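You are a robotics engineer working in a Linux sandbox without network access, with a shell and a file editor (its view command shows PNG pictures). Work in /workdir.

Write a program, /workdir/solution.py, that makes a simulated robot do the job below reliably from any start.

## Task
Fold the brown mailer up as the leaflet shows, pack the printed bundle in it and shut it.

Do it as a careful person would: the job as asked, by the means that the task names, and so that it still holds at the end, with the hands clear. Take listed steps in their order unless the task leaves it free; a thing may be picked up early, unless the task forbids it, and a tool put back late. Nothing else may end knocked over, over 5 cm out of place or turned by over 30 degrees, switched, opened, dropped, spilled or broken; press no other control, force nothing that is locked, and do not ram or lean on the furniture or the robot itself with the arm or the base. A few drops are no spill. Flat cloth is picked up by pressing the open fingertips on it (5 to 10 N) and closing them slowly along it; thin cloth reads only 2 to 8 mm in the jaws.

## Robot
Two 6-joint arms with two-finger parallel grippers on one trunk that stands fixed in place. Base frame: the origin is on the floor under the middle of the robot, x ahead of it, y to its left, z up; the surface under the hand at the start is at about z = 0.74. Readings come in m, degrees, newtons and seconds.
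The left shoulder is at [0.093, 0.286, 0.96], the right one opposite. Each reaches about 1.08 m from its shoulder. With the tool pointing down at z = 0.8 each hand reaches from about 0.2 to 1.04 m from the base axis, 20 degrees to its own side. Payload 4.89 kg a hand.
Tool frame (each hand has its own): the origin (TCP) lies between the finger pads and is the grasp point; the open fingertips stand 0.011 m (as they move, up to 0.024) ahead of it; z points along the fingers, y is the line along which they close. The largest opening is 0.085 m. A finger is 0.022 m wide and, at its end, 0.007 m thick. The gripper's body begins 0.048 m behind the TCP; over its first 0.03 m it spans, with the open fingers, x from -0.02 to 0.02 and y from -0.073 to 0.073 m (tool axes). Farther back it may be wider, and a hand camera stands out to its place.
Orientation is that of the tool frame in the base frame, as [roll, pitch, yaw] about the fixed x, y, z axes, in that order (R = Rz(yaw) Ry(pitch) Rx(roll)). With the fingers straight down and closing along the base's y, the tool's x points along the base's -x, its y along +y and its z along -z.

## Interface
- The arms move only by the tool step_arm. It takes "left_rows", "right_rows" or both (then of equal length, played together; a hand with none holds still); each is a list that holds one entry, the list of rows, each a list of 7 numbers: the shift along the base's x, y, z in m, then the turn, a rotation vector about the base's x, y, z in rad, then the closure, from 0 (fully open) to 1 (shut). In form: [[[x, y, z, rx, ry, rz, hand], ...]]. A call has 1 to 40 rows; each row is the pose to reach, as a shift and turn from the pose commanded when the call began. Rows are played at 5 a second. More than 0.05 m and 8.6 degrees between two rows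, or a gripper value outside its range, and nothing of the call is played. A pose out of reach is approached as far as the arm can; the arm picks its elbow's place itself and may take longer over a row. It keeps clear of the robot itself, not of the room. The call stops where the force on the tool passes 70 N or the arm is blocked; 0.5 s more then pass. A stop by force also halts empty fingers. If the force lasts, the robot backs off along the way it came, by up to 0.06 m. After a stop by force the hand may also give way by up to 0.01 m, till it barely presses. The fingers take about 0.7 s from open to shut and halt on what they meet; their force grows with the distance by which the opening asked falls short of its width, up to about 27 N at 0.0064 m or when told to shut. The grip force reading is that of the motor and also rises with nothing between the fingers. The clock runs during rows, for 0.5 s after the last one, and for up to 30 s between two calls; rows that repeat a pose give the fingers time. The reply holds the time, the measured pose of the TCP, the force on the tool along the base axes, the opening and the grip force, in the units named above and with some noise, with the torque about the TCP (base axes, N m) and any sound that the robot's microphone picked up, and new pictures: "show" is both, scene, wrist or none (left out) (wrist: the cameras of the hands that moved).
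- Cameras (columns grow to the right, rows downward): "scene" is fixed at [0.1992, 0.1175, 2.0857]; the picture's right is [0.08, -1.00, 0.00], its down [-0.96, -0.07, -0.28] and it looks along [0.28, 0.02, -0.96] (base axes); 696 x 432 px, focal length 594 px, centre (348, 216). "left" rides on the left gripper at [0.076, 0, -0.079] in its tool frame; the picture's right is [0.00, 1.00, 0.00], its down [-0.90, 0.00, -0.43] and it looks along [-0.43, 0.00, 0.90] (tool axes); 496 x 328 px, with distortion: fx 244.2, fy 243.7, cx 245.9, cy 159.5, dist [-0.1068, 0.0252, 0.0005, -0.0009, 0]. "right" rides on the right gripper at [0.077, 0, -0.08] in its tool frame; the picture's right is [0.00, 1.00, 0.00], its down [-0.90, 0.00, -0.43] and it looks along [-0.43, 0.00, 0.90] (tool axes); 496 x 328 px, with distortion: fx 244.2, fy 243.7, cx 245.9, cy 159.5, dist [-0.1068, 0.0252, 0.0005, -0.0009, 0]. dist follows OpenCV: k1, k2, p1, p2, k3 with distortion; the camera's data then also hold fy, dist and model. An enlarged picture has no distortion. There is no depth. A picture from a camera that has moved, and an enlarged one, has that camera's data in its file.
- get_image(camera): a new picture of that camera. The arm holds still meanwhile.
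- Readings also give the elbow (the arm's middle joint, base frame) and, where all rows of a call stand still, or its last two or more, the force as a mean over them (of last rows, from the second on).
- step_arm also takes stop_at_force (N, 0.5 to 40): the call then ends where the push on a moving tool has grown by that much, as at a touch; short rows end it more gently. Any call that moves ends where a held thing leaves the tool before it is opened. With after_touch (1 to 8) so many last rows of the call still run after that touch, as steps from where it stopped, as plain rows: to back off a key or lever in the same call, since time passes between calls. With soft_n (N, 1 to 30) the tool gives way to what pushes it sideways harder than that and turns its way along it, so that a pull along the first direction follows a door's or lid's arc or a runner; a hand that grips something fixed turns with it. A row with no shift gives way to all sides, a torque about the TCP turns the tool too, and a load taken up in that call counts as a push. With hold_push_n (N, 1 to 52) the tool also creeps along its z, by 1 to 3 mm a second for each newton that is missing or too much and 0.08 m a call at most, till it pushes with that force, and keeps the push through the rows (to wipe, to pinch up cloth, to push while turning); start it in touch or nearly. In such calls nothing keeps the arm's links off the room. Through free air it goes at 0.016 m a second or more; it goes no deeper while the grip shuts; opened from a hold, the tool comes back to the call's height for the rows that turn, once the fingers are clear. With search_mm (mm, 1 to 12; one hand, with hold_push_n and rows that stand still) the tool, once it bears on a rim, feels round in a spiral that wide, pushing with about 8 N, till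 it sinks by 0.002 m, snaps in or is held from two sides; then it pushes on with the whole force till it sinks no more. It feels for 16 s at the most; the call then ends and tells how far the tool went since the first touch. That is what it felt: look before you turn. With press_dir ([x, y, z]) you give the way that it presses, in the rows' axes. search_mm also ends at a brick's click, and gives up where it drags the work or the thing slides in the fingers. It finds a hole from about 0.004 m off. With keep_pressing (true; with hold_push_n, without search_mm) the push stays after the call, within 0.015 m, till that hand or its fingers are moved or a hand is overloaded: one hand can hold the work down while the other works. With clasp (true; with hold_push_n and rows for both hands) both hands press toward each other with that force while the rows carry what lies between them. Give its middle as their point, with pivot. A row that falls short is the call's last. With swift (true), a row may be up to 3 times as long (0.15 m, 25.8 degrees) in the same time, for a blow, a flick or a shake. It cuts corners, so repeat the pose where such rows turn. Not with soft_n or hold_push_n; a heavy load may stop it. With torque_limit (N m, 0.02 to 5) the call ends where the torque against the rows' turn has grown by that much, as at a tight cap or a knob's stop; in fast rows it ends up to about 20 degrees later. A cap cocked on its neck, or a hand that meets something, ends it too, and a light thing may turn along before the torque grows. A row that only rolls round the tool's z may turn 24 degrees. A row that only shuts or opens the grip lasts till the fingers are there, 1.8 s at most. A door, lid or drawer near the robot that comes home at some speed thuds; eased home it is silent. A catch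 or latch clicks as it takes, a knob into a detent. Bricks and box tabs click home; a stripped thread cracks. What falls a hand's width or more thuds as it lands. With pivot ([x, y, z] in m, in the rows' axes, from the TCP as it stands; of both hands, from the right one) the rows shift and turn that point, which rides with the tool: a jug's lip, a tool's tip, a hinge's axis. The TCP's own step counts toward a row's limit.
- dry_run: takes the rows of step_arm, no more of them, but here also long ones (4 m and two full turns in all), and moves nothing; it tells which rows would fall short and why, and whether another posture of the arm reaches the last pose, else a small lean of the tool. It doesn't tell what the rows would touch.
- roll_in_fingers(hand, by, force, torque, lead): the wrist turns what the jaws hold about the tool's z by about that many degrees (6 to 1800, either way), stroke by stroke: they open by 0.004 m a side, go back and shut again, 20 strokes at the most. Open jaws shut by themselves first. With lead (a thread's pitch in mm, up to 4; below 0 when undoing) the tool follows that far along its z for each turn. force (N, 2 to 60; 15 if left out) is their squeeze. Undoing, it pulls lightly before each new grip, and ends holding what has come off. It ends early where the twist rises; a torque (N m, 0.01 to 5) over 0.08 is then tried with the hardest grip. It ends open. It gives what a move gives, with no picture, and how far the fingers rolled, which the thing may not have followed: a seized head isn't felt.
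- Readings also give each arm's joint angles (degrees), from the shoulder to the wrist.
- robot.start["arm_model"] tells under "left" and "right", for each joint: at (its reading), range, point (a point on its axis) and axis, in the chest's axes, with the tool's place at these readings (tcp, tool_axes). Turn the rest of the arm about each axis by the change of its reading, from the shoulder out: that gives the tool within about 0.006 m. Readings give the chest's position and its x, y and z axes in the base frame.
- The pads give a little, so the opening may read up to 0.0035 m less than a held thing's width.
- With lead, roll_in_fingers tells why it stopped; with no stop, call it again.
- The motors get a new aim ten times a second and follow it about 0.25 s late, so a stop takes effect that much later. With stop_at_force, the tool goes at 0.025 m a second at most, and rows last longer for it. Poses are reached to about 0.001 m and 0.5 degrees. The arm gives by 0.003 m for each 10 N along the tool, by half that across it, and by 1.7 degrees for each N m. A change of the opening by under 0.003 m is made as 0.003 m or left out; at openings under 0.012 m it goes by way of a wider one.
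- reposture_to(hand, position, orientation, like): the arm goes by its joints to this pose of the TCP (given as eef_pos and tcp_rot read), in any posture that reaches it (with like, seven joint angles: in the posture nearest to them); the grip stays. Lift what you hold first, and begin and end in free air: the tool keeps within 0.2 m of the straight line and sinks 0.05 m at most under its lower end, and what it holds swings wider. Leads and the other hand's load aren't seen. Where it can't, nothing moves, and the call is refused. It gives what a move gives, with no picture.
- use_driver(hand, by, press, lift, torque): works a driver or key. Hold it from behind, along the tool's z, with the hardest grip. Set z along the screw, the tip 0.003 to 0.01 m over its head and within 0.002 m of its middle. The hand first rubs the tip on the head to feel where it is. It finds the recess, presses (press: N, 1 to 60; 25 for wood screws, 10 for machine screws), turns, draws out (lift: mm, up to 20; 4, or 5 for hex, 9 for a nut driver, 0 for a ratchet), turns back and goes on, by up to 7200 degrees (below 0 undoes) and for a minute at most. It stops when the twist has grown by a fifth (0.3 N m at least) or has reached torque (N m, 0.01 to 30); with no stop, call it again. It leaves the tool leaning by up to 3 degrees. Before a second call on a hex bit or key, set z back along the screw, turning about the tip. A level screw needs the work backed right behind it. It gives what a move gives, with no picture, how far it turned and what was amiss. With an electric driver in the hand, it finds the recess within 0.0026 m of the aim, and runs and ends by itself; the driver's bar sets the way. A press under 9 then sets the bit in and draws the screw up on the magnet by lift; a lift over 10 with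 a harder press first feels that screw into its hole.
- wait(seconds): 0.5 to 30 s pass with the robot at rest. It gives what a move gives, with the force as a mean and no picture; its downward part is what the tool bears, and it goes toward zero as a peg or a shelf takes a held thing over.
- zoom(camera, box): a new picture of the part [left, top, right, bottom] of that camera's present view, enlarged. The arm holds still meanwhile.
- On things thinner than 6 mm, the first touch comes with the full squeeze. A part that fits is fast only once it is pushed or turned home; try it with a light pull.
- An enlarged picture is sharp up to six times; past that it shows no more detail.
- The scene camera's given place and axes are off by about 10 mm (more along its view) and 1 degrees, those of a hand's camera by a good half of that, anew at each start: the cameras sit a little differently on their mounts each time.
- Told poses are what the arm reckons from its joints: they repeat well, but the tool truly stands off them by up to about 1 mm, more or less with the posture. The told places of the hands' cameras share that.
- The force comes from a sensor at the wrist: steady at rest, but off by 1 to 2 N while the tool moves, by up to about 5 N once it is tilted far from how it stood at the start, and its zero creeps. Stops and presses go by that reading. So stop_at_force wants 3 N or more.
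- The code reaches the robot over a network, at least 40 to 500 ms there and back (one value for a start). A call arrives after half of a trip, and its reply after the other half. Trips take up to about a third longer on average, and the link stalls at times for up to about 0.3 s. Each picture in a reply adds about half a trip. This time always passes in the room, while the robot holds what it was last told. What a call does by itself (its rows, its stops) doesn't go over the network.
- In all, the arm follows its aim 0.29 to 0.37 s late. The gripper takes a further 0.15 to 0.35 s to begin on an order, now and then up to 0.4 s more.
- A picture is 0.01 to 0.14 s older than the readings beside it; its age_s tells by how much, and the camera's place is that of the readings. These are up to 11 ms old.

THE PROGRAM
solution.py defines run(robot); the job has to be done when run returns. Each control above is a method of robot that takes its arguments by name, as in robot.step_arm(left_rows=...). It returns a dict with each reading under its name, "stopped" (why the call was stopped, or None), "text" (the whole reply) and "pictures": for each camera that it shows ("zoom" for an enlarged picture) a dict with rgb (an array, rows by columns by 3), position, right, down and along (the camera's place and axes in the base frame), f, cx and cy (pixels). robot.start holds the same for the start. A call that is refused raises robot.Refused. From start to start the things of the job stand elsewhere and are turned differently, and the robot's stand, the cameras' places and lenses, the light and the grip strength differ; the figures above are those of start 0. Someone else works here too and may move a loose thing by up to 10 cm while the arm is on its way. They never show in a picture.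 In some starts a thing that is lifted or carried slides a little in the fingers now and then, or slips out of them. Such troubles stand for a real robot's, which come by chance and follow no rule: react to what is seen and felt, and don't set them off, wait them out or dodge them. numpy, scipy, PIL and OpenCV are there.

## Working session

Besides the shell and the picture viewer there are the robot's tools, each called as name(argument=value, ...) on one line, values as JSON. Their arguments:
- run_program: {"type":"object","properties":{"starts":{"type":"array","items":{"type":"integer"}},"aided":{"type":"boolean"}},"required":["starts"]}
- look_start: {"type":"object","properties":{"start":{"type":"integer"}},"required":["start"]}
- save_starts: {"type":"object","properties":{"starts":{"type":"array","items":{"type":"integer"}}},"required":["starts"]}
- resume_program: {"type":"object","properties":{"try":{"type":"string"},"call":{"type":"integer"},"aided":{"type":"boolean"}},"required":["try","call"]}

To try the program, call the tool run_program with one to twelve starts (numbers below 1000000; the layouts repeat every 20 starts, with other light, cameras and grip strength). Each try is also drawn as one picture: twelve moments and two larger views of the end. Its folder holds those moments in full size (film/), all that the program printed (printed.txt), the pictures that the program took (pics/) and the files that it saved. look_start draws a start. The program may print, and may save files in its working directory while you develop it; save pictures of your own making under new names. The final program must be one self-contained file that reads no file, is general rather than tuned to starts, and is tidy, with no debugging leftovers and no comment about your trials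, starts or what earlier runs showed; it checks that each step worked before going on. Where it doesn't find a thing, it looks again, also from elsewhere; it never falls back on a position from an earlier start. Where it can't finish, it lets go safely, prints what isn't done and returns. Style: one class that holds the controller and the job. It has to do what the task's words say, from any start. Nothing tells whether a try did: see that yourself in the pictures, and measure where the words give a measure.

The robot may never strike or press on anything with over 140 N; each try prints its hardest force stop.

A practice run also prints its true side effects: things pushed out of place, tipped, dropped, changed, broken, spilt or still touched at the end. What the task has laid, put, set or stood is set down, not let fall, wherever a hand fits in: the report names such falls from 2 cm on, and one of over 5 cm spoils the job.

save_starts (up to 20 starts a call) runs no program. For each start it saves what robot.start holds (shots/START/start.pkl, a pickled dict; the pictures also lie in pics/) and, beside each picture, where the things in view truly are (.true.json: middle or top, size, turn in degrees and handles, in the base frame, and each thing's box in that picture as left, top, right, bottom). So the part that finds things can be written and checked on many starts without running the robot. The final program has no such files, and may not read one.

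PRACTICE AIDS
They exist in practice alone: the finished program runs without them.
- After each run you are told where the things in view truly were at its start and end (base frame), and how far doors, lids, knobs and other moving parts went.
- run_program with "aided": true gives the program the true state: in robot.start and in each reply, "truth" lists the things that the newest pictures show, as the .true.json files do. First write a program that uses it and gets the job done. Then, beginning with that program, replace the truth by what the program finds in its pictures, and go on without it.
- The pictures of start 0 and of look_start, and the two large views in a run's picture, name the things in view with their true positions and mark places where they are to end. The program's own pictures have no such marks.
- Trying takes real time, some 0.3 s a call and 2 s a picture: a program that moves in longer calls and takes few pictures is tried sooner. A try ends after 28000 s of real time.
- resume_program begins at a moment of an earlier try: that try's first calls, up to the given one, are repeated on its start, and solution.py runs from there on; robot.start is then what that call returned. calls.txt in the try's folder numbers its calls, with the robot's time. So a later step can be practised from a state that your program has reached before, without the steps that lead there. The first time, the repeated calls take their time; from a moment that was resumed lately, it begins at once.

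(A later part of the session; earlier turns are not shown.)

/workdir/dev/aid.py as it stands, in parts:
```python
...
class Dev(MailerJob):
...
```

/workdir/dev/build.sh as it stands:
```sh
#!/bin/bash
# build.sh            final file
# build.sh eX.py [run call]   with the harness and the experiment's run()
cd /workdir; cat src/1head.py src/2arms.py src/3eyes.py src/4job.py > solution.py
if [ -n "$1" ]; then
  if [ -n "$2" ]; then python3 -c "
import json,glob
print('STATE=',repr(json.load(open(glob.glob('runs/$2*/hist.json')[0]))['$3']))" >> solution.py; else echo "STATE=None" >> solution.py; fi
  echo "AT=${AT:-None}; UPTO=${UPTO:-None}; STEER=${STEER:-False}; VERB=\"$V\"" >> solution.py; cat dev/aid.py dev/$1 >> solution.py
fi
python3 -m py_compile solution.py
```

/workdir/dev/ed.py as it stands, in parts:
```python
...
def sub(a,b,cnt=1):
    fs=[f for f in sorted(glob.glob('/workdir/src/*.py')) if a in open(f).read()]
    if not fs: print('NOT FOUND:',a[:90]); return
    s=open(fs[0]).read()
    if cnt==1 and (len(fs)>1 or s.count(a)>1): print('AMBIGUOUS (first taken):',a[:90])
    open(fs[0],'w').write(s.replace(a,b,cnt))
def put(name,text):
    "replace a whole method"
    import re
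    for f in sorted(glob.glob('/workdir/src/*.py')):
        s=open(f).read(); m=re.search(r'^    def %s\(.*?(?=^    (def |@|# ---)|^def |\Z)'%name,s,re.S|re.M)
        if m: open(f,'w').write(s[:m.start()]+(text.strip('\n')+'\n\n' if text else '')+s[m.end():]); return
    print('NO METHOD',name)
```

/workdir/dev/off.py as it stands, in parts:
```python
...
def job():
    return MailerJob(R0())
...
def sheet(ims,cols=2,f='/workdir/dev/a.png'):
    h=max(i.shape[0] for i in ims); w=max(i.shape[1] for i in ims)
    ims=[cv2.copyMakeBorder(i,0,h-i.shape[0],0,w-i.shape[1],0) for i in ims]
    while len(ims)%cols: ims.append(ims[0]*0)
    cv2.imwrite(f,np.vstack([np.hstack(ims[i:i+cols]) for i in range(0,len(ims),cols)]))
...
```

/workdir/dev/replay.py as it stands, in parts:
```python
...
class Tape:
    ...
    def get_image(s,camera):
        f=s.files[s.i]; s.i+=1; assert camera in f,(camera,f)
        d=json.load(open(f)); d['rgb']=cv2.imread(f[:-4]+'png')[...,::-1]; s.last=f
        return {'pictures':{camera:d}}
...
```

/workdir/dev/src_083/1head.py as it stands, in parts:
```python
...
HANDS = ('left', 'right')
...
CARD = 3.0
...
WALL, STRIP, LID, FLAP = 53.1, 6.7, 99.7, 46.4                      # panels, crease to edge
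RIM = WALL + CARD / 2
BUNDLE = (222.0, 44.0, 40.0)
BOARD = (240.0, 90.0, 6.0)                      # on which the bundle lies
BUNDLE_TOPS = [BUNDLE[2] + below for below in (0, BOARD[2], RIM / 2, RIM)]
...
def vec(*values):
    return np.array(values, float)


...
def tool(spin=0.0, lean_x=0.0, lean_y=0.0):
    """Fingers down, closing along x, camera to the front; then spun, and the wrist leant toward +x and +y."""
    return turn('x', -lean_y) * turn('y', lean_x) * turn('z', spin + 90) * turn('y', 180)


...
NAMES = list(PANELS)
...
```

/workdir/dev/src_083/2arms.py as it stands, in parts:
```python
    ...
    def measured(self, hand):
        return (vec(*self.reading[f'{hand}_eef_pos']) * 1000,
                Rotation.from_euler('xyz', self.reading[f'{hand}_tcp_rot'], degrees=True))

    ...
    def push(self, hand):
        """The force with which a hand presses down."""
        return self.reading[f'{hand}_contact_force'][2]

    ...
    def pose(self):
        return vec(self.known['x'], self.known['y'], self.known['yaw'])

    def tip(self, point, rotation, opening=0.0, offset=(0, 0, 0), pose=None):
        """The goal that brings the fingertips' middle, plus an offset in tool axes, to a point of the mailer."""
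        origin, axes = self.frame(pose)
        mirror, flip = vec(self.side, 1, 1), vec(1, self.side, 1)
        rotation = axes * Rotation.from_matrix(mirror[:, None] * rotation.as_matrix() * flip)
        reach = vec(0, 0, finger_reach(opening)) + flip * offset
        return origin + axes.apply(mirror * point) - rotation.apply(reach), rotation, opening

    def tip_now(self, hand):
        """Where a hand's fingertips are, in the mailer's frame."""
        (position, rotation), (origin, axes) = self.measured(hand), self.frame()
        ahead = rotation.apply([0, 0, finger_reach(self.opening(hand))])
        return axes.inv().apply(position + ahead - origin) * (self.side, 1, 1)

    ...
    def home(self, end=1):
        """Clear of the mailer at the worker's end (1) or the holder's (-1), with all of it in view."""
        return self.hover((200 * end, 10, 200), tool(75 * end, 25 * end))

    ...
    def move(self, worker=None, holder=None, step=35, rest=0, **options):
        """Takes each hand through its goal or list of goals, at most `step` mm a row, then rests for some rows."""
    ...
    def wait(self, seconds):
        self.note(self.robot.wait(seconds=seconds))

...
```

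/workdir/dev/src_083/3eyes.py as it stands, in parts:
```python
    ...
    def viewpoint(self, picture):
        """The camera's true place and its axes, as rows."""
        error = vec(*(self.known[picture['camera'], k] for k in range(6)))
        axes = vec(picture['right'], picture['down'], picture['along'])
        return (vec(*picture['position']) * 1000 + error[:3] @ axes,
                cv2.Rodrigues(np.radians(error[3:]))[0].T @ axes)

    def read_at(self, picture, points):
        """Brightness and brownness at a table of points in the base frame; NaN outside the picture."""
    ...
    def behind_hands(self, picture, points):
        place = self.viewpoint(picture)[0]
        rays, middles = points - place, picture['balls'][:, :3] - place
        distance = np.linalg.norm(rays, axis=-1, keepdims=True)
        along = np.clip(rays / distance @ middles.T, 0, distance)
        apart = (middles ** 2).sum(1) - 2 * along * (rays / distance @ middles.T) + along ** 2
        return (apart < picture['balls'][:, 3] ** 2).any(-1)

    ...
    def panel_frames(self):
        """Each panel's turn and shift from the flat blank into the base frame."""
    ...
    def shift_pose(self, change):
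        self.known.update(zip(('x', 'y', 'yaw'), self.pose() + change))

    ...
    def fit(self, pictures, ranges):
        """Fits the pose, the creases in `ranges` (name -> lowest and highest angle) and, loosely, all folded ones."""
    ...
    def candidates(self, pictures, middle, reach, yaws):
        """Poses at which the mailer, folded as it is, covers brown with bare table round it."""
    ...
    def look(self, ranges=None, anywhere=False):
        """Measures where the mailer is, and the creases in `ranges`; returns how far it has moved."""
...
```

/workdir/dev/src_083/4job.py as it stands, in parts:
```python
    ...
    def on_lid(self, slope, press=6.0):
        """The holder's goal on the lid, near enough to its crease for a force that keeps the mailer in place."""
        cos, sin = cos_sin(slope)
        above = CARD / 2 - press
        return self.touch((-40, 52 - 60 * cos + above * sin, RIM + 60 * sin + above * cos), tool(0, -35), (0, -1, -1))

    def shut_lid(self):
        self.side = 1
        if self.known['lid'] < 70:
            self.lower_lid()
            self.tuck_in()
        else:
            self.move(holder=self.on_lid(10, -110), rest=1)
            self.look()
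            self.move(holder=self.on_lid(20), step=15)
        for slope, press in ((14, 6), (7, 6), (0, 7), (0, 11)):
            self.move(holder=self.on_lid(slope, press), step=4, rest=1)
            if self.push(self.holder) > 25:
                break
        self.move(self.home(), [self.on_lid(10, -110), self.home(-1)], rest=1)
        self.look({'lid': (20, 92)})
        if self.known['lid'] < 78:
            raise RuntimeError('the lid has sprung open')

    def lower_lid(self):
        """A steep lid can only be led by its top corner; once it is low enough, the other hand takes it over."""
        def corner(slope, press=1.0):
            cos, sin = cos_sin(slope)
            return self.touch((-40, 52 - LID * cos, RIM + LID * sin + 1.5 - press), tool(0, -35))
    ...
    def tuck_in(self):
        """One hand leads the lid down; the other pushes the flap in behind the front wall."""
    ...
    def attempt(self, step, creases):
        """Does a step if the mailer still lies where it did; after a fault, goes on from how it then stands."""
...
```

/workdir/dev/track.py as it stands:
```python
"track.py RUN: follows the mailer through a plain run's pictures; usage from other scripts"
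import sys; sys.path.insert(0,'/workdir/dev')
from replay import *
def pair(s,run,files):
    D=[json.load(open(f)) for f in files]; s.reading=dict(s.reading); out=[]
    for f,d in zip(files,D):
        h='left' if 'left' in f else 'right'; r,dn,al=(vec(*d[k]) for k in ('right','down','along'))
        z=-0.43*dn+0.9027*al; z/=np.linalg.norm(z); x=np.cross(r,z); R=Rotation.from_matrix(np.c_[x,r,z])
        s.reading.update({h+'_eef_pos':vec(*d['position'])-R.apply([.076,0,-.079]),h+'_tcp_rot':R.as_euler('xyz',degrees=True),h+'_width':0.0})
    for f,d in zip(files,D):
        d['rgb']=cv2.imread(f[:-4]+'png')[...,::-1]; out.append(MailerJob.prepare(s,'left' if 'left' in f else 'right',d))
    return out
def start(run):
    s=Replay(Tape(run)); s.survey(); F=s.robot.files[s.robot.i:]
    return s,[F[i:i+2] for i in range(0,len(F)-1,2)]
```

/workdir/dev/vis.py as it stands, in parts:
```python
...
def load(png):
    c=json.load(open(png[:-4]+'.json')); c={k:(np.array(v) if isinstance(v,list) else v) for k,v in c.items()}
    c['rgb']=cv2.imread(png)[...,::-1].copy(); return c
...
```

```bash
cd /workdir
cat > dev/e5.py <<'E'
def run(robot):
    s=Dev(robot); s.side=-1
    s.aim['right']=s.on_lid(0,11); s.aim['left']=s.tip((90,-110,130),tool(0,35,-12))
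    print(s.aim['right'][0],s.measured('right')[0],s.aim['left'][0],s.measured('left')[0])
    play=s.play
    def one(rows,options):
        print(len(rows),'rows')
        for part in (rows[:3],rows[3:6],rows[6:10],rows[10:]):
            play(part,options); s.robot.get_image(camera='scene'); T=s.robot.truth
            print(s.tip_now('right'),s.tip_now('left'),T['lid']['now'],T['tuck flap']['now'],s.reading['right_contact_force'])
    s.play=one
    s.move(s.home(),[s.on_lid(10,-110),s.home(-1)],rest=1)
E
dev/build.sh e5.py 083_start142 360
```

```text
(no output)
```

resume_program(try="083_start142", call=388, aided=true)

```text
start 142: the program ran to its end; ended at 786 s after 8 calls; force stops 0; side effects: none; picture: runs/088_start142/film.png
truly, at the start (base frame, m): brown mailer middle [0.455, 0.121, 0.741], turned -119.0 degrees; printed bundle middle [0.446, -0.225, 0.766], turned 176.0 degrees; brown mailer inside top [0.459, 0.119, 0.743], turned -119.0 degrees; brown mailer left outer wall middle [0.529, 0.256, 0.741], turned to -0.0 degrees (shut 90.0, open 0.0); bundle board middle [0.446, -0.225, 0.743], turned 86.0 degrees; brown mailer left back ear middle [0.593, 0.212, 0.741], turned to 0.0 degrees (shut 90.0, open 0.0); brown mailer left wall top middle [0.544, 0.282, 0.741], turned to 0.0 degrees (shut 90.0, open 0.0); brown mailer right lid wing middle [0.526, -0.072, 0.741], turned to 0.0 degrees (shut 90.0, open 0.0); brown mailer left front ear middle [0.458, 0.286, 0.741], turned to -0.0 degrees (shut 90.0, open 0.0); brown mailer left inner wall middle [0.557, 0.307, 0.741], turned to 0.0 degrees (shut 90.0, open 0.0); brown mailer back wall middle [0.524, 0.083, 0.741], turned to -0.0 degrees (shut 90.0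, open 0.0); brown mailer left lid wing middle [0.656, 0.165, 0.741], turned to 0.0 degrees (shut 90.0, open 0.0); brown mailer front wall middle [0.387, 0.158, 0.741], turned to 0.0 degrees (shut 90.0, open 0.0); brown mailer lid middle [0.591, 0.046, 0.741], turned to -0.0 degrees (shut 90.0, open 0.0); brown mailer tuck flap middle [0.655, 0.011, 0.741], turned to -0.0 degrees (shut 90.0, open 0.0); brown mailer right back ear middle [0.452, -0.044, 0.741], turned to 0.0 degrees (shut 90.0, open 0.0)
truly, at the end (base frame, m): brown mailer middle [0.476, 0.213, 0.741], turned -91.0 degrees; brown mailer left wall top middle [0.479, 0.337, 0.794], turned to 94.7 degrees (shut 90.0, open 0.0); brown mailer right wall top middle [0.473, 0.088, 0.794], turned to 93.9 degrees (shut 90.0, open 0.0); brown mailer left lid wing middle [0.479, 0.329, 0.774], turned to 88.7 degrees (shut 90.0, open 0.0); brown mailer right lid wing middle [0.474, 0.096, 0.774], turned to 88.7 degrees (shut 90.0, open 0.0); brown mailer left outer wall middle [0.479, 0.34, 0.768], turned to 89.5 degrees (shut 90.0, open 0.0); brown mailer right outer wall middle [0.473, 0.085, 0.768], turned to 89.5 degrees (shut 90.0, open 0.0); brown mailer left inner wall middle [0.479, 0.333, 0.768], turned to 84.5 degrees (shut 90.0, open 0.0); brown mailer right inner wall middle [0.473, 0.092, 0.768], turned to 85.3 degrees (shut 90.0, open 0.0); brown mailer left front ear middle [0.45, 0.337, 0.767], turned to 89.4 degrees (shut 90.0, open 0.0); brown mailer lid middle [0.477, 0.213, 0.793], turned to 90.1 degrees (shut 90.0, open 0.0); brown mailer back wall middle [0.527, 0.211, 0.768], turned to 91.1 degrees (shut 90.0, open 0.0); brown mailer tuck flap middle [0.427, 0.214, 0.769], turned to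 89.4 degrees (shut 90.0, open 0.0); brown mailer front wall middle [0.424, 0.214, 0.768], turned to 89.3 degrees (shut 90.0, open 0.0); bundle board middle [0.446, -0.225, 0.743], turned 86.0 degrees; mailer leaflet middle [0.826, 0.074, 0.873], turned -100.0 degrees
truly, parts that move: brown mailer left outer wall turns from 90 (shut) to 0 (open) degrees: -0 at the start, -0 to 89.5 on the way, 89.5 at the end; brown mailer left back ear turns from 90 (shut) to 0 (open) degrees: 0 at the start, 0 to 0 on the way, 0 at the end; brown mailer left wall top turns from 90 (shut) to 0 (open) degrees: 0 at the start, 0 to 94.7 on the way, 94.7 at the end; brown mailer right lid wing turns from 90 (shut) to 0 (open) degrees: 0 at the start, 0 to 88.8 on the way, 88.7 at the end; brown mailer left front ear turns from 90 (shut) to 0 (open) degrees: -0 at the start, -0 to 89.4 on the way, 89.4 at the end; brown mailer left inner wall turns from 90 (shut) to 0 (open) degrees: 0 at the start, 0 to 84.5 on the way, 84.5 at the end; brown mailer back wall turns from 90 (shut) to 0 (open) degrees: -0 at the start, -0 to 91.2 on the way, 91.1 at the end; brown mailer left lid wing turns from 90 (shut) to 0 (open) degrees: 0 at the start, 0 to 88.8 on the way, 88.7 at the end
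[478.2 165.  808.6] [477.6 165.  814.8] [363.8 318.6 889.1] [364.2 318.1 888. ]
20 rows
[-35.3  10.1  92.4] [125.9 -71.5 152.9] 90.1 89.4 [0.8, -0.5, 0.1]
[-34.8  17.  135.2] [162.9 -32.3 175.8] 90.1 89.4 [1.0, -0.6, 0.3]
[-50.8  22.6 180.3] [199.3   7.2 199.5] 90.1 89.4 [0.8, -0.1, 0.4]
[-200.    14.2  200.3] [199.5   7.3 199.4] 90.1 89.4 [0.7, -0.4, 0.5]
```

```bash
cd /workdir
cat dev/off.py; python3 - <<'E'
import cv2,glob,numpy as np
rows=[]
for r in ('083_start142','083_start141','083_start150'):
    F=sorted(glob.glob(f'runs/{r}/pics/*.png'))[-2:]; print(F)
    rows.append(np.hstack([cv2.resize(cv2.imread(f),None,fx=1.4,fy=1.4) for f in F]))
cv2.imwrite('dev/a.png',np.vstack(rows))
E
```

```text
"offline helpers: load logged looks, draw the model"
import sys,pickle,glob,time,types,os
src=''.join(open(f'/workdir/src/{n}.py').read() for n in ('1head','2arms','3eyes','4job'))+'\nSTATE=None\n'+open('/workdir/dev/aid.py').read()
exec(compile(src,'sol','exec'),globals())
class R0: Refused=Exception; start=pickle.load(open('/workdir/shots/4/start.pkl','rb'))
def job():
    return MailerJob(R0())
def pics(s,L):
    out=[]
    for p in L['shots']:
        s.reading=p['reading']; out.append(MailerJob.prepare(s,p['camera'],{**p,'rgb':cv2.imdecode(p['png'],1)}))
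    return out
def looks(run): return [pickle.load(open(f,'rb')) for f in sorted(glob.glob(f'/workdir/runs/{run}/look*.pkl'))]
def uv(s,p,P):
    h,w=p['rgb'].shape[:2]; g=np.dstack(np.meshgrid(np.arange(w),np.arange(h))).astype('f4')
    return s.read_at({**p,'layers':g},P[None])[0]
def draw(s,p,k=2,mask=True):
    im=p['rgb'][...,::-1].astype(float); im=np.clip(im*min(2,125/im.mean()),0,255).astype('uint8'); im=cv2.resize(im,None,fx=k,fy=k,interpolation=cv2.INTER_CUBIC)
    got=[]; o=s.read_at
    def spy(pic,pts):
        got.append(pts); return o(pic,pts)
    s.read_at=spy; own,mo,ma=s.edges(p,1); del s.read_at
    if len(own):
        line=got[-2]; Q=uv(s,p,line[:,line.shape[1]//2])
        for q,m in zip(Q,ma.max(1)):
            if np.isfinite(q).all(): cv2.circle(im,(int((q[0]+.5)*k),int((q[1]+.5)*k)),1,(0,255,0) if m>.3 else (0,0,255),-1)
    return im
def sheet(ims,cols=2,f='/workdir/dev/a.png'):
    h=max(i.shape[0] for i in ims); w=max(i.shape[1] for i in ims)
    ims=[cv2.copyMakeBorder(i,0,h-i.shape[0],0,w-i.shape[1],0) for i in ims]
    while len(ims)%cols: ims.append(ims[0]*0)
    cv2.imwrite(f,np.vstack([np.hstack(ims[i:i+cols]) for i in range(0,len(ims),cols)]))
def tpose(L): return true_pose({k:L['truth'][k] for k in L['fresh']})
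def tang(L): return {n:L['truth'][n]['now'] for n in NAMES[1:] if n in L['fresh']}
['runs/083_start142/pics/438_left.png', 'runs/083_start142/pics/439_right.png']
['runs/083_start141/pics/428_left.png', 'runs/083_start141/pics/429_right.png']
['runs/083_start150/pics/421_left.png', 'runs/083_start150/pics/422_right.png']
```

View /workdir/dev/a.png

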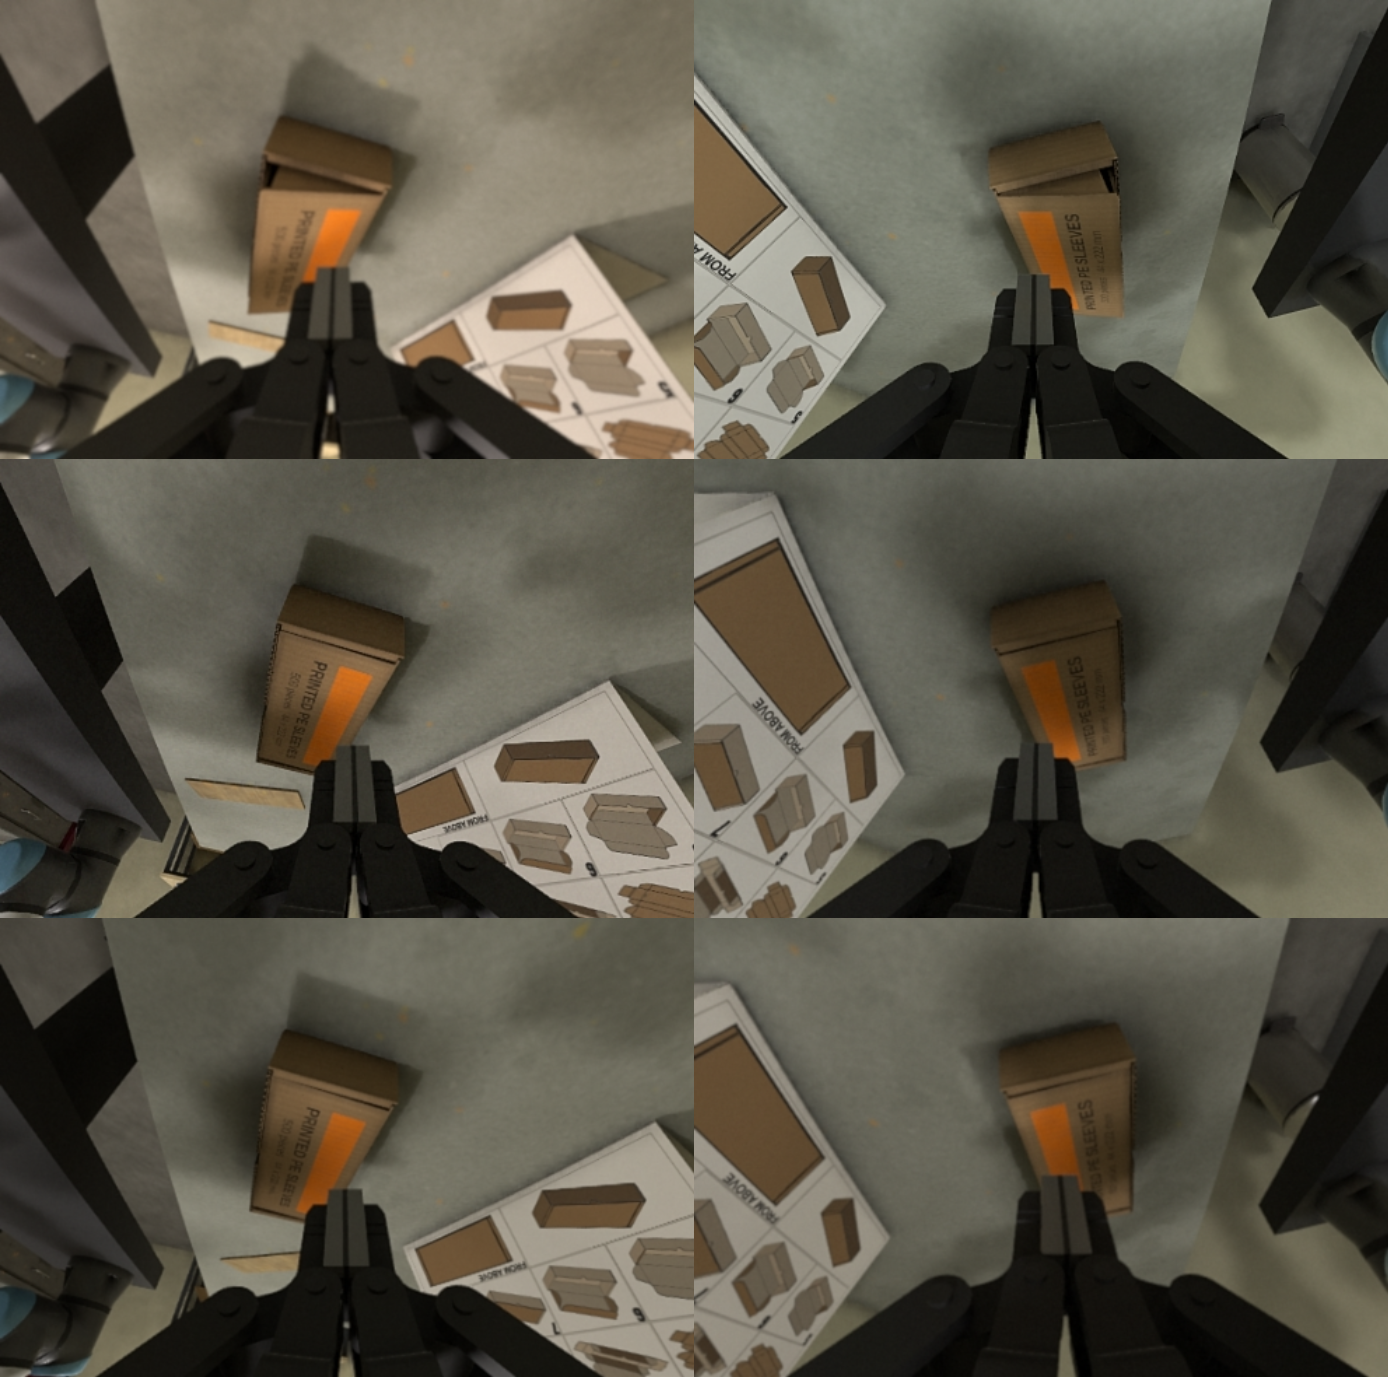

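```bash
cd /workdir && cat > dev/t5.py <<'E'
import sys; sys.path.insert(0,'/workdir/dev')
from track import *
from multiprocessing import Pool
def prep(run):
    s,P=start(run)
    for n in NAMES[1:]: s.known[n]={'lid':90,'tuck flap':88}.get(n,94 if 'top' in n else 85 if 'inner' in n else 88 if 'wing' in n else 89)
    F=sorted(glob.glob(f'/workdir/runs/{run}/pics/*.json'))[-2:]
    pp=pair(s,run,F)
    mid=(vec(*s.reading['left_eef_pos'])+s.reading['right_eef_pos'])[:2]*500-(10,0)
    s.known.update(x=mid[0],y=mid[1],yaw=-90)
    x,y,yaw,_=s.candidates(pp,s.pose(),30,np.arange(-100,-79,2))[0]; s.known.update(x=x,y=y,yaw=yaw)
    k=dict(s.known); s.known['lid']=50; a=s.fit(pp,{'lid':(20,92)})
    print(run,mid,s.pose(),'agree %.2f lid %.1f'%(a,s.known['lid']),flush=True)
    return run,{**k,'x':s.known['x'],'y':s.known['y'],'yaw':s.known['yaw']},pp
if __name__=='__main__':
    runs=[os.path.basename(r) for p in ('076','081','083') for r in sorted(glob.glob(f'/workdir/runs/{p}_*'))]
    pickle.dump(Pool(4).map(prep,runs),open('/tmp/ends.pkl','wb'))
E
nproc; time python3 dev/t5.py
```

```text
2
081_start124 [475.6 234.4] [476.4 233.4 -90.9] agree 0.96 lid 85.4
081_start120 [472.9 284.4] [473.2 284.3 -90.9] agree 0.97 lid 85.2
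081_start127 [469.4 226.7] [469.9 225.6 -92.6] agree 0.97 lid 84.9
081_start129 [473.8 215.4] [472.  213.8 -89.5] agree 0.96 lid 85.0
081_start125 [473.5 297.7] [472.8 296.8 -90.5] agree 0.97 lid 84.9
081_start123 [474.3 237.9] [473.1 237.2 -91.5] agree 0.97 lid 85.2
081_start133 [466.3 198.9] [467.2 198.2 -90.3] agree 0.97 lid 84.9
081_start128 [467.6 204.3] [465.4 204.  -92. ] agree 0.97 lid 85.5
083_start141 [471.9 239.3] [472.8 239.8 -91.8] agree 0.98 lid 85.1
083_start146 [466.5 239.7] [467.9 240.5 -91.7] agree 0.97 lid 85.3
081_start134 [478.6 350. ] [477.2 349.7 -89. ] agree 0.97 lid 85.7
083_start151 [478.7 186.4] [477.3 185.8 -92.3] agree 0.96 lid 86.0
081_start138 [471.1 247.1] [472.  246.9 -92.4] agree 0.96 lid 84.7
083_start142 [475.7 212.2] [475.  212.  -91.5] agree 0.93 lid 79.6
083_start150 [470.8 200. ] [471.3 200.5 -92. ] agree 0.97 lid 85.3
083_start152 [453.  235.4] [453.6 235.2 -91.5] agree 0.96 lid 84.9
083_start155 [467.5 197.4] [467.3 197.4 -94. ] agree 0.97 lid 85.7
083_start157 [448.1 197.7] [451.4 196.9 -94.9] agree 0.97 lid 86.0
083_start156 [476.2 263.6] [476.9 263.4 -90.9] agree 0.96 lid 84.7
083_start159 [472.1 263.8] [472.7 264.3 -90.9] agree 0.97 lid 84.9multiprocessing.pool.RemoteTraceback: 
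"""
Traceback (most recent call last):
  File "/workdir/dev/t5.py", line 5, in prep
    s,P=start(run)
        ~~~~~^^^^^
  File "/workdir/dev/track.py", line 14, in start
    s=Replay(Tape(run)); s.survey(); F=s.robot.files[s.robot.i:]
                         ~~~~~~~~^^
  File "sol", line 598, in survey
  File "sol", line 274, in picture
  File "/workdir/dev/replay.py", line 9, in get_image
    f=s.files[s.i]; s.i+=1; assert camera in f,(camera,f)
                                   ^^^^^^^^^^^
AssertionError: ('scene', '/workdir/runs/076_start106/pics/006_left.json')
"""

The above exception was the direct cause of the following exception:

Traceback (most recent call last):
  File "/workdir/dev/t5.py", line 17, in <module>
    pickle.dump(Pool(4).map(prep,runs),open('/tmp/ends.pkl','wb'))
                ~~~~~~~~~~~^^^^^^^^^^^
AssertionError: ('scene', '/workdir/runs/076_start106/pics/006_left.json')

real	1m37.520s
user	3m2.633s
sys	0m8.461s
```

```bash
cd /workdir && sed -i "s/('076','081','083')/('081','083')/; s/Pool(4)/Pool(2)/" dev/t5.py && python3 dev/t5.py >/dev/null && cat > dev/t6.py <<'E'
import sys; sys.path.insert(0,'/workdir/dev')
from off import *
ims=[]
for run,known,pp in pickle.load(open('/tmp/ends.pkl','rb')):
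    s=job(); s.known={**known,'lid':71.9 if '142' in run else 91.2,'back wall':91.2}
    axes,shift=(v[NAMES.index('lid')] for v in s.panel_frames())
    xs,ys=np.arange(-130,130.1,.5),np.arange(100,210.1,.5)
    pts=np.stack(np.meshgrid(xs,ys,[-1.5]),-1)[:,:,0]@axes.T+shift
    out=run[-3:]
    for p in pp:
        b=s.read_at(p,pts)[...,1]; b[s.behind_hands(p,pts)]=np.nan
        top=np.nanpercentile(b,95); card=np.nanmedian(b); m=b>(top+card)/2
        col=m[(ys>128)&(ys<142)].mean(0)>.5; near=(xs<-30) if p['camera']=='left' else (xs>30)
        row=m[:,near&(abs(xs)<80)].mean(1)>.5
        out+='  x %.1f %.1f y %.1f %.1f card %.1f top %.1f'%(xs[col][0],xs[col][-1],ys[row][0],ys[row][-1],card,top)
        if len(ims)<8 or '142' in run: ims.append(cv2.cvtColor(np.clip(np.nan_to_num(b)*35,0,255).astype('uint8'),8))
    print(out)
sheet(ims)
E
python3 dev/t6.py
```

```text
120  x -96.5 12.5 y 118.5 147.0 card 1.3 top 4.6  x -14.0 97.0 y 119.0 147.5 card 1.4 top 4.8
123  x -97.0 -5.0 y 118.5 147.0 card 1.4 top 4.5  x -31.5 98.0 y 118.5 147.5 card 1.4 top 4.9
124  x -97.0 -12.0 y 119.0 147.5 card 1.3 top 4.5  x -38.0 96.0 y 118.5 147.5 card 1.5 top 5.0
125  x -97.0 -13.5 y 119.5 148.0 card 1.3 top 4.5  x -4.0 96.5 y 119.5 148.0 card 1.4 top 5.0
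127  x -96.5 52.5 y 118.5 147.0 card 1.3 top 4.5  x -18.0 98.0 y 119.0 147.5 card 1.3 top 4.6
128  x -95.0 -9.5 y 119.0 147.5 card 1.4 top 4.1  x 10.5 96.0 y 119.0 147.5 card 1.5 top 5.1
129  x -97.0 30.5 y 119.5 147.5 card 1.3 top 4.5  x -52.0 96.5 y 119.0 148.0 card 1.4 top 4.9
133  x -97.5 60.5 y 119.0 147.5 card 1.3 top 4.7  x -23.0 97.5 y 119.0 147.5 card 1.3 top 4.8
134  x -97.0 19.0 y 119.0 147.5 card 1.4 top 4.7  x 1.0 98.0 y 118.5 147.5 card 1.5 top 5.1
138  x -97.0 11.0 y 119.5 147.5 card 1.4 top 4.6  x -42.5 98.0 y 119.0 147.5 card 1.5 top 5.0
141  x -97.0 58.5 y 119.0 147.0 card 1.4 top 4.8  x -41.5 98.0 y 118.0 147.0 card 1.5 top 5.1
142  x -97.5 -19.0 y 118.5 147.0 card 1.3 top 4.4  x -1.0 96.5 y 118.5 147.5 card 1.3 top 4.8
146  x -96.5 -3.5 y 119.0 147.5 card 1.4 top 4.6  x -20.5 97.5 y 118.5 147.5 card 1.5 top 5.3
150  x -97.0 29.0 y 119.0 147.5 card 1.4 top 4.8  x 6.5 98.0 y 119.5 148.0 card 1.3 top 4.8
151  x -97.0 28.0 y 119.0 148.0 card 1.3 top 4.4  x -2.0 95.5 y 118.5 147.5 card 1.3 top 4.4
152  x -96.5 4.5 y 119.0 147.5 card 1.4 top 4.5  x -51.5 98.0 y 119.5 148.0 card 1.5 top 5.1
155  x -97.0 29.5 y 119.5 147.5 card 1.5 top 4.8  x 3.0 98.5 y 118.5 147.5 card 1.5 top 5.2
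156  x -95.5 18.0 y 119.0 147.5 card 1.4 top 4.5  x -91.0 98.0 y 119.0 147.5 card 1.4 top 4.8
157  x -97.5 -15.5 y 119.0 147.5 card 1.3 top 4.5  x -26.5 97.0 y 119.0 147.5 card 1.4 top 4.7
159  x -96.0 42.5 y 119.5 147.0 card 1.5 top 4.7  x -28.0 96.5 y 118.5 147.5 card 1.5 top 5.2
```

View /workdir/dev/a.png

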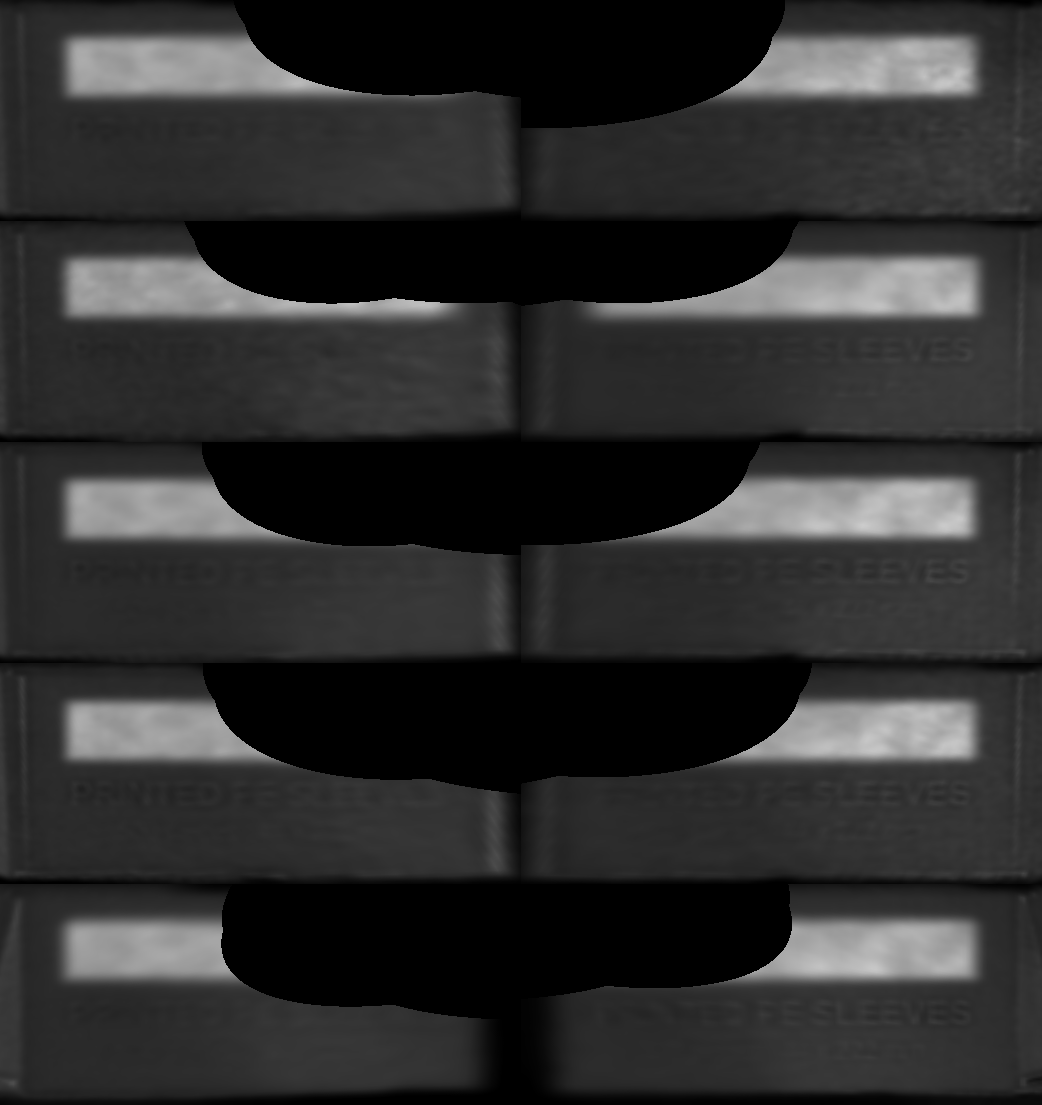

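```bash
cd /workdir && cat dev/ed.py && PYTHONPATH=dev python3 - <<'E'
from ed import *
put('stripe','''    def lid_print(self, picture, points):
        """Brownness on the lid's outside at points (x, y) of the blank; NaN where the picture doesn't show them."""
        axes, shift = (values[NAMES.index('lid')] for values in self.panel_frames())
        points = np.c_[points, np.full(len(points), -CARD / 2)] @ axes.T + shift
        hidden = self.behind_hands(picture, points) | ((self.viewpoint(picture)[0] - shift) @ axes[:, 2] > -60)
        return np.where(hidden, np.nan, self.read_at(picture, points[None])[0, :, 1])

    def stripe(self, picture):
        """How well the orange stripe shows on the lid, whose edges, once shut, look like the walls' rims."""
        inside = [(x, y) for x in range(-85, 86, 10) for y in (128, 135, 142)]
        return np.nansum(np.clip(self.lid_print(picture, inside) - 3, -1, 1))

    def gauge_lid(self, pictures):
        """Measures the lowered lid closely, by the two ends of its stripe."""
        ends = vec(*((side * STRIPE_END, y) for side in (-1, 1) for y in range(122, 146, 2)))
        outward, fits = np.sign(ends) * (1.5, 0), []
        for angle in np.arange(self.known['lid'] - 25, 97):
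            self.known['lid'] = angle
            steps = [self.lid_print(picture, ends - outward) - self.lid_print(picture, ends + outward)
                     for picture in pictures]
            fits.append((np.nansum(steps), angle))
        self.known['lid'] = max(fits)[1]
''')
sub('''RIM = WALL + CARD / 2
''','''RIM = WALL + CARD / 2
STRIPE_END = 97.0                               # of the orange stripe on the lid, from the middle
''')
E
cat > dev/t7.py <<'E'
import sys; sys.path.insert(0,'/workdir/dev')
from off import *
for run,known,pp in pickle.load(open('/tmp/ends.pkl','rb')):
    s=job(); s.known={**known,'lid':50,'tuck flap':82,'back wall':88.5}; s.fit(pp,{'lid':(20,92)}); a=s.known['lid']; s.gauge_lid(pp); out=[s.known['lid']]
    for d in ((2,0,0),(0,2,0),(0,0,1.5)):
        s.shift_pose(d); s.gauge_lid(pp); out.append(s.known['lid']); s.shift_pose(-vec(*d))
    print(run,'%.1f bw %.1f'%(a,s.known['back wall']),vec(*out),flush=True)
E
python3 dev/t7.py
```

```text
import glob
def sub(a,b,cnt=1):
    fs=[f for f in sorted(glob.glob('/workdir/src/*.py')) if a in open(f).read()]
    if not fs: print('NOT FOUND:',a[:90]); return
    s=open(fs[0]).read()
    if cnt==1 and (len(fs)>1 or s.count(a)>1): print('AMBIGUOUS (first taken):',a[:90])
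    open(fs[0],'w').write(s.replace(a,b,cnt))
def put(name,text):
    "replace a whole method"
    import re
    for f in sorted(glob.glob('/workdir/src/*.py')):
        s=open(f).read(); m=re.search(r'^    def %s\(.*?(?=^    (def |@|# ---)|^def |\Z)'%name,s,re.S|re.M)
        if m: open(f,'w').write(s[:m.start()]+(text.strip('\n')+'\n\n' if text else '')+s[m.end():]); return
    print('NO METHOD',name)
081_start120 86.4 bw 90.8 [90.4 90.4 91.4 90.4]
081_start123 86.0 bw 91.6 [92. 92. 92. 91.]
081_start124 85.9 bw 91.7 [88.9 88.9 89.9 88.9]
081_start125 85.4 bw 92.6 [88.4 88.4 88.4 88.4]
081_start127 85.1 bw 91.6 [91.1 91.1 91.1 91.1]
081_start128 86.2 bw 91.8 [90.2 90.2 90.2 90.2]
081_start129 85.6 bw 91.9 [90.6 90.6 89.6 90.6]
081_start133 85.5 bw 92.3 [91.5 91.5 91.5 91.5]
081_start134 86.0 bw 92.3 [91. 90. 91. 91.]
081_start138 85.9 bw 91.9 [90.9 90.9 91.9 90.9]
083_start141 84.9 bw 92.1 [90.9 90.9 90.9 91.9]
083_start142 79.4 bw 90.8 [72.4 73.4 73.4 72.4]
083_start146 85.6 bw 92.4 [89.6 89.6 90.6 89.6]
083_start150 85.7 bw 91.9 [91.7 90.7 90.7 91.7]
083_start151 86.8 bw 91.4 [89.8 89.8 89.8 89.8]
083_start152 85.5 bw 92.1 [90.5 90.5 90.5 90.5]
083_start155 86.1 bw 91.7 [92.1 92.1 93.1 93.1]
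083_start156 84.9 bw 92.7 [89.9 89.9 90.9 90.9]
083_start157 86.0 bw 92.0 [91. 91. 91. 91.]
083_start159 85.1 bw 92.4 [89.1 89.1 90.1 89.1]
```

```bash
cd /workdir && PYTHONPATH=dev python3 - <<'E'
from ed import *
put('gauge_lid','''    def gauge_lid(self):
        """Measures a lid that is about shut more closely, by the two ends of its stripe."""
        pictures, fits = [self.picture(hand) for hand in HANDS], {}
        ends = vec(*((side * STRIPE_END, y) for side in (-1, 1) for y in range(122, 146, 2)))
        outward = np.sign(ends) * (1.5, 0)
        for angle in self.known['lid'] + np.arange(-20, 11):
            self.known['lid'] = angle
            fits[angle] = np.nansum([self.lid_print(picture, ends - outward) - self.lid_print(picture, ends + outward)
                                     for picture in pictures])
        self.known['lid'] = max(fits, key=fits.get)
''')
put('shut_lid','''    def shut_lid(self):
        """Only friction keeps the lid shut, so it is held down until its crease has set and then let go gently."""
        self.side = 1
        if self.known['lid'] < 70:
            self.lower_lid()
            self.tuck_in()
        else:
            self.move(holder=self.on_lid(10, -110), rest=1)
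            self.look()
            self.move(holder=self.on_lid(20), step=15)
        for slope, press in ((14, 6), (7, 6), (0, 7), (0, 11)):
            self.move(holder=self.on_lid(slope, press), step=4, rest=1)
            if self.push(self.holder) > 25:
                break
        self.wait(20)
        self.move(holder=self.on_lid(slope, -3), step=0.7, rest=2)
        self.move(self.home(), [self.on_lid(10, -110), self.home(-1)], rest=1)
        self.look({'lid': (20, 92)})
        self.gauge_lid()
        if self.known['lid'] < 86:
            raise RuntimeError('the lid has sprung open')
''')
E
cat > dev/e6.py <<'E'
def run(robot):
    s=Dev(robot); s.side=-1; s.V='L TF'; s.known.update({'lid':50,'tuck flap':82})
    first=[True]
    def step():
        if first.pop() if first else False:
            s.look({'lid':(20,92)}); s.gauge_lid(); print('gauge',s.known['lid'])
            if s.known['lid']<86: raise RuntimeError('sprung')
        s.shut_lid(); print('gauge',s.known['lid'],s.robot.truth['lid']['now'])
    s.board,b=None,s.board
    def st():
        s.board=b; step()
    print(s.attempt(st,['tuck flap']))
E
python3 - <<'E'
import json
f='/workdir/runs/083_start142/hist.json'; h=json.load(open(f)); print(list(h))
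E
dev/build.sh e6.py 083_start142 360
```

```text
['360']
```

resume_program(try="083_start142", call=389, aided=true)

```text
start 142: the program ran to its end; ended at 834 s after 23 calls; force stops 0; side effects: none; picture: runs/089_start142/film.png
truly, at the start (base frame, m): brown mailer middle [0.455, 0.121, 0.741], turned -119.0 degrees; printed bundle middle [0.446, -0.225, 0.766], turned 176.0 degrees; brown mailer inside top [0.459, 0.119, 0.743], turned -119.0 degrees; brown mailer left outer wall middle [0.529, 0.256, 0.741], turned to -0.0 degrees (shut 90.0, open 0.0); bundle board middle [0.446, -0.225, 0.743], turned 86.0 degrees; brown mailer left back ear middle [0.593, 0.212, 0.741], turned to 0.0 degrees (shut 90.0, open 0.0); brown mailer left wall top middle [0.544, 0.282, 0.741], turned to 0.0 degrees (shut 90.0, open 0.0); brown mailer right lid wing middle [0.526, -0.072, 0.741], turned to 0.0 degrees (shut 90.0, open 0.0); brown mailer left front ear middle [0.458, 0.286, 0.741], turned to -0.0 degrees (shut 90.0, open 0.0); brown mailer left inner wall middle [0.557, 0.307, 0.741], turned to 0.0 degrees (shut 90.0, open 0.0); brown mailer back wall middle [0.524, 0.083, 0.741], turned to -0.0 degrees (shut 90.0, open 0.0); brown mailer left lid wing middle [0.656, 0.165, 0.741], turned to 0.0 degrees (shut 90.0, open 0.0); brown mailer front wall middle [0.387, 0.158, 0.741], turned to 0.0 degrees (shut 90.0, open 0.0); brown mailer lid middle [0.591, 0.046, 0.741], turned to -0.0 degrees (shut 90.0, open 0.0); brown mailer tuck flap middle [0.655, 0.011, 0.741], turned to -0.0 degrees (shut 90.0, open 0.0); brown mailer right back ear middle [0.452, -0.044, 0.741], turned to 0.0 degrees (shut 90.0, open 0.0)
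truly, at the end (base frame, m): brown mailer left wall top middle [0.48, 0.337, 0.794], turned to 94.7 degrees (shut 90.0, open 0.0); brown mailer right wall top middle [0.473, 0.089, 0.794], turned to 93.9 degrees (shut 90.0, open 0.0); brown mailer left outer wall middle [0.48, 0.34, 0.768], turned to 89.5 degrees (shut 90.0, open 0.0); brown mailer left lid wing middle [0.48, 0.329, 0.773], turned to 88.8 degrees (shut 90.0, open 0.0); brown mailer right outer wall middle [0.473, 0.085, 0.768], turned to 89.5 degrees (shut 90.0, open 0.0); brown mailer right lid wing middle [0.474, 0.096, 0.773], turned to 88.8 degrees (shut 90.0, open 0.0); brown mailer left inner wall middle [0.479, 0.333, 0.768], turned to 84.6 degrees (shut 90.0, open 0.0); brown mailer right inner wall middle [0.473, 0.092, 0.768], turned to 85.3 degrees (shut 90.0, open 0.0); brown mailer lid middle [0.477, 0.213, 0.792], turned to 91.5 degrees (shut 90.0, open 0.0); brown mailer back wall middle [0.527, 0.211, 0.768], turned to 91.2 degrees (shut 90.0, open 0.0); brown mailer front wall middle [0.424, 0.214, 0.768], turned to 89.3 degrees (shut 90.0, open 0.0); brown mailer tuck flap middle [0.427, 0.214, 0.767], turned to 88.0 degrees (shut 90.0, open 0.0); bundle board middle [0.446, -0.225, 0.743], turned 86.0 degrees; mailer leaflet middle [0.826, 0.074, 0.873], turned -100.0 degrees
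truly, parts that move: brown mailer left outer wall turns from 90 (shut) to 0 (open) degrees: -0 at the start, -0 to 89.5 on the way, 89.5 at the end; brown mailer left back ear turns from 90 (shut) to 0 (open) degrees: 0 at the start, 0 to 0 on the way, 0 at the end; brown mailer left wall top turns from 90 (shut) to 0 (open) degrees: 0 at the start, 0 to 94.7 on the way, 94.7 at the end; brown mailer right lid wing turns from 90 (shut) to 0 (open) degrees: 0 at the start, 0 to 88.8 on the way, 88.8 at the end; brown mailer left front ear turns from 90 (shut) to 0 (open) degrees: -0 at the start, -0 to 89.4 on the way, 89.4 at the end; brown mailer left inner wall turns from 90 (shut) to 0 (open) degrees: 0 at the start, 0 to 84.6 on the way, 84.6 at the end; brown mailer back wall turns from 90 (shut) to 0 (open) degrees: -0 at the start, -0 to 91.2 on the way, 91.2 at the end; brown mailer left lid wing turns from 90 (shut) to 0 (open) degrees: 0 at the start, 0 to 88.8 on the way, 88.8 at the end
gauge 73.57106896772937
Interrupted: sprung
  365 [200.4   5.2 200.2] w0.0 W[1 -1 -0] H[-0 1 -0] L 71.9 TF 101.8 [1. 1. 0.]
 @367 TF 92/102!!   368 [200.2   5.5 200.2] w0.0 W[1 -1 0] H[-0 1 0] L 71.9 TF 101.8 [ 0.9  0.9 -0.1]
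  [369 z179 1N L72 TF102 d1]  [372 z76 3N L72 TF102 d1]  [373 z69 4N L78 TF99 d1]  [374 z62 4N L84 TF95 d1]  [375 z56 8N L92 TF88 d1]  [376 z55 20N L92 TF88 d1]  [378 z63 1N L92 TF88 d1]  [379 z200 0N L92 TF88 d1]gauge 91.446019756928 91.5
True
```

```bash
cd /workdir
dev/build.sh && cp -r src dev/src_090 && awk 'length>120' solution.py | wc -l && tail -5 solution.py && grep -c "" solution.py
```

```text
0
        print('The mailer is folded, packed and shut.')


def run(robot):
    MailerJob(robot).work()
1328
```

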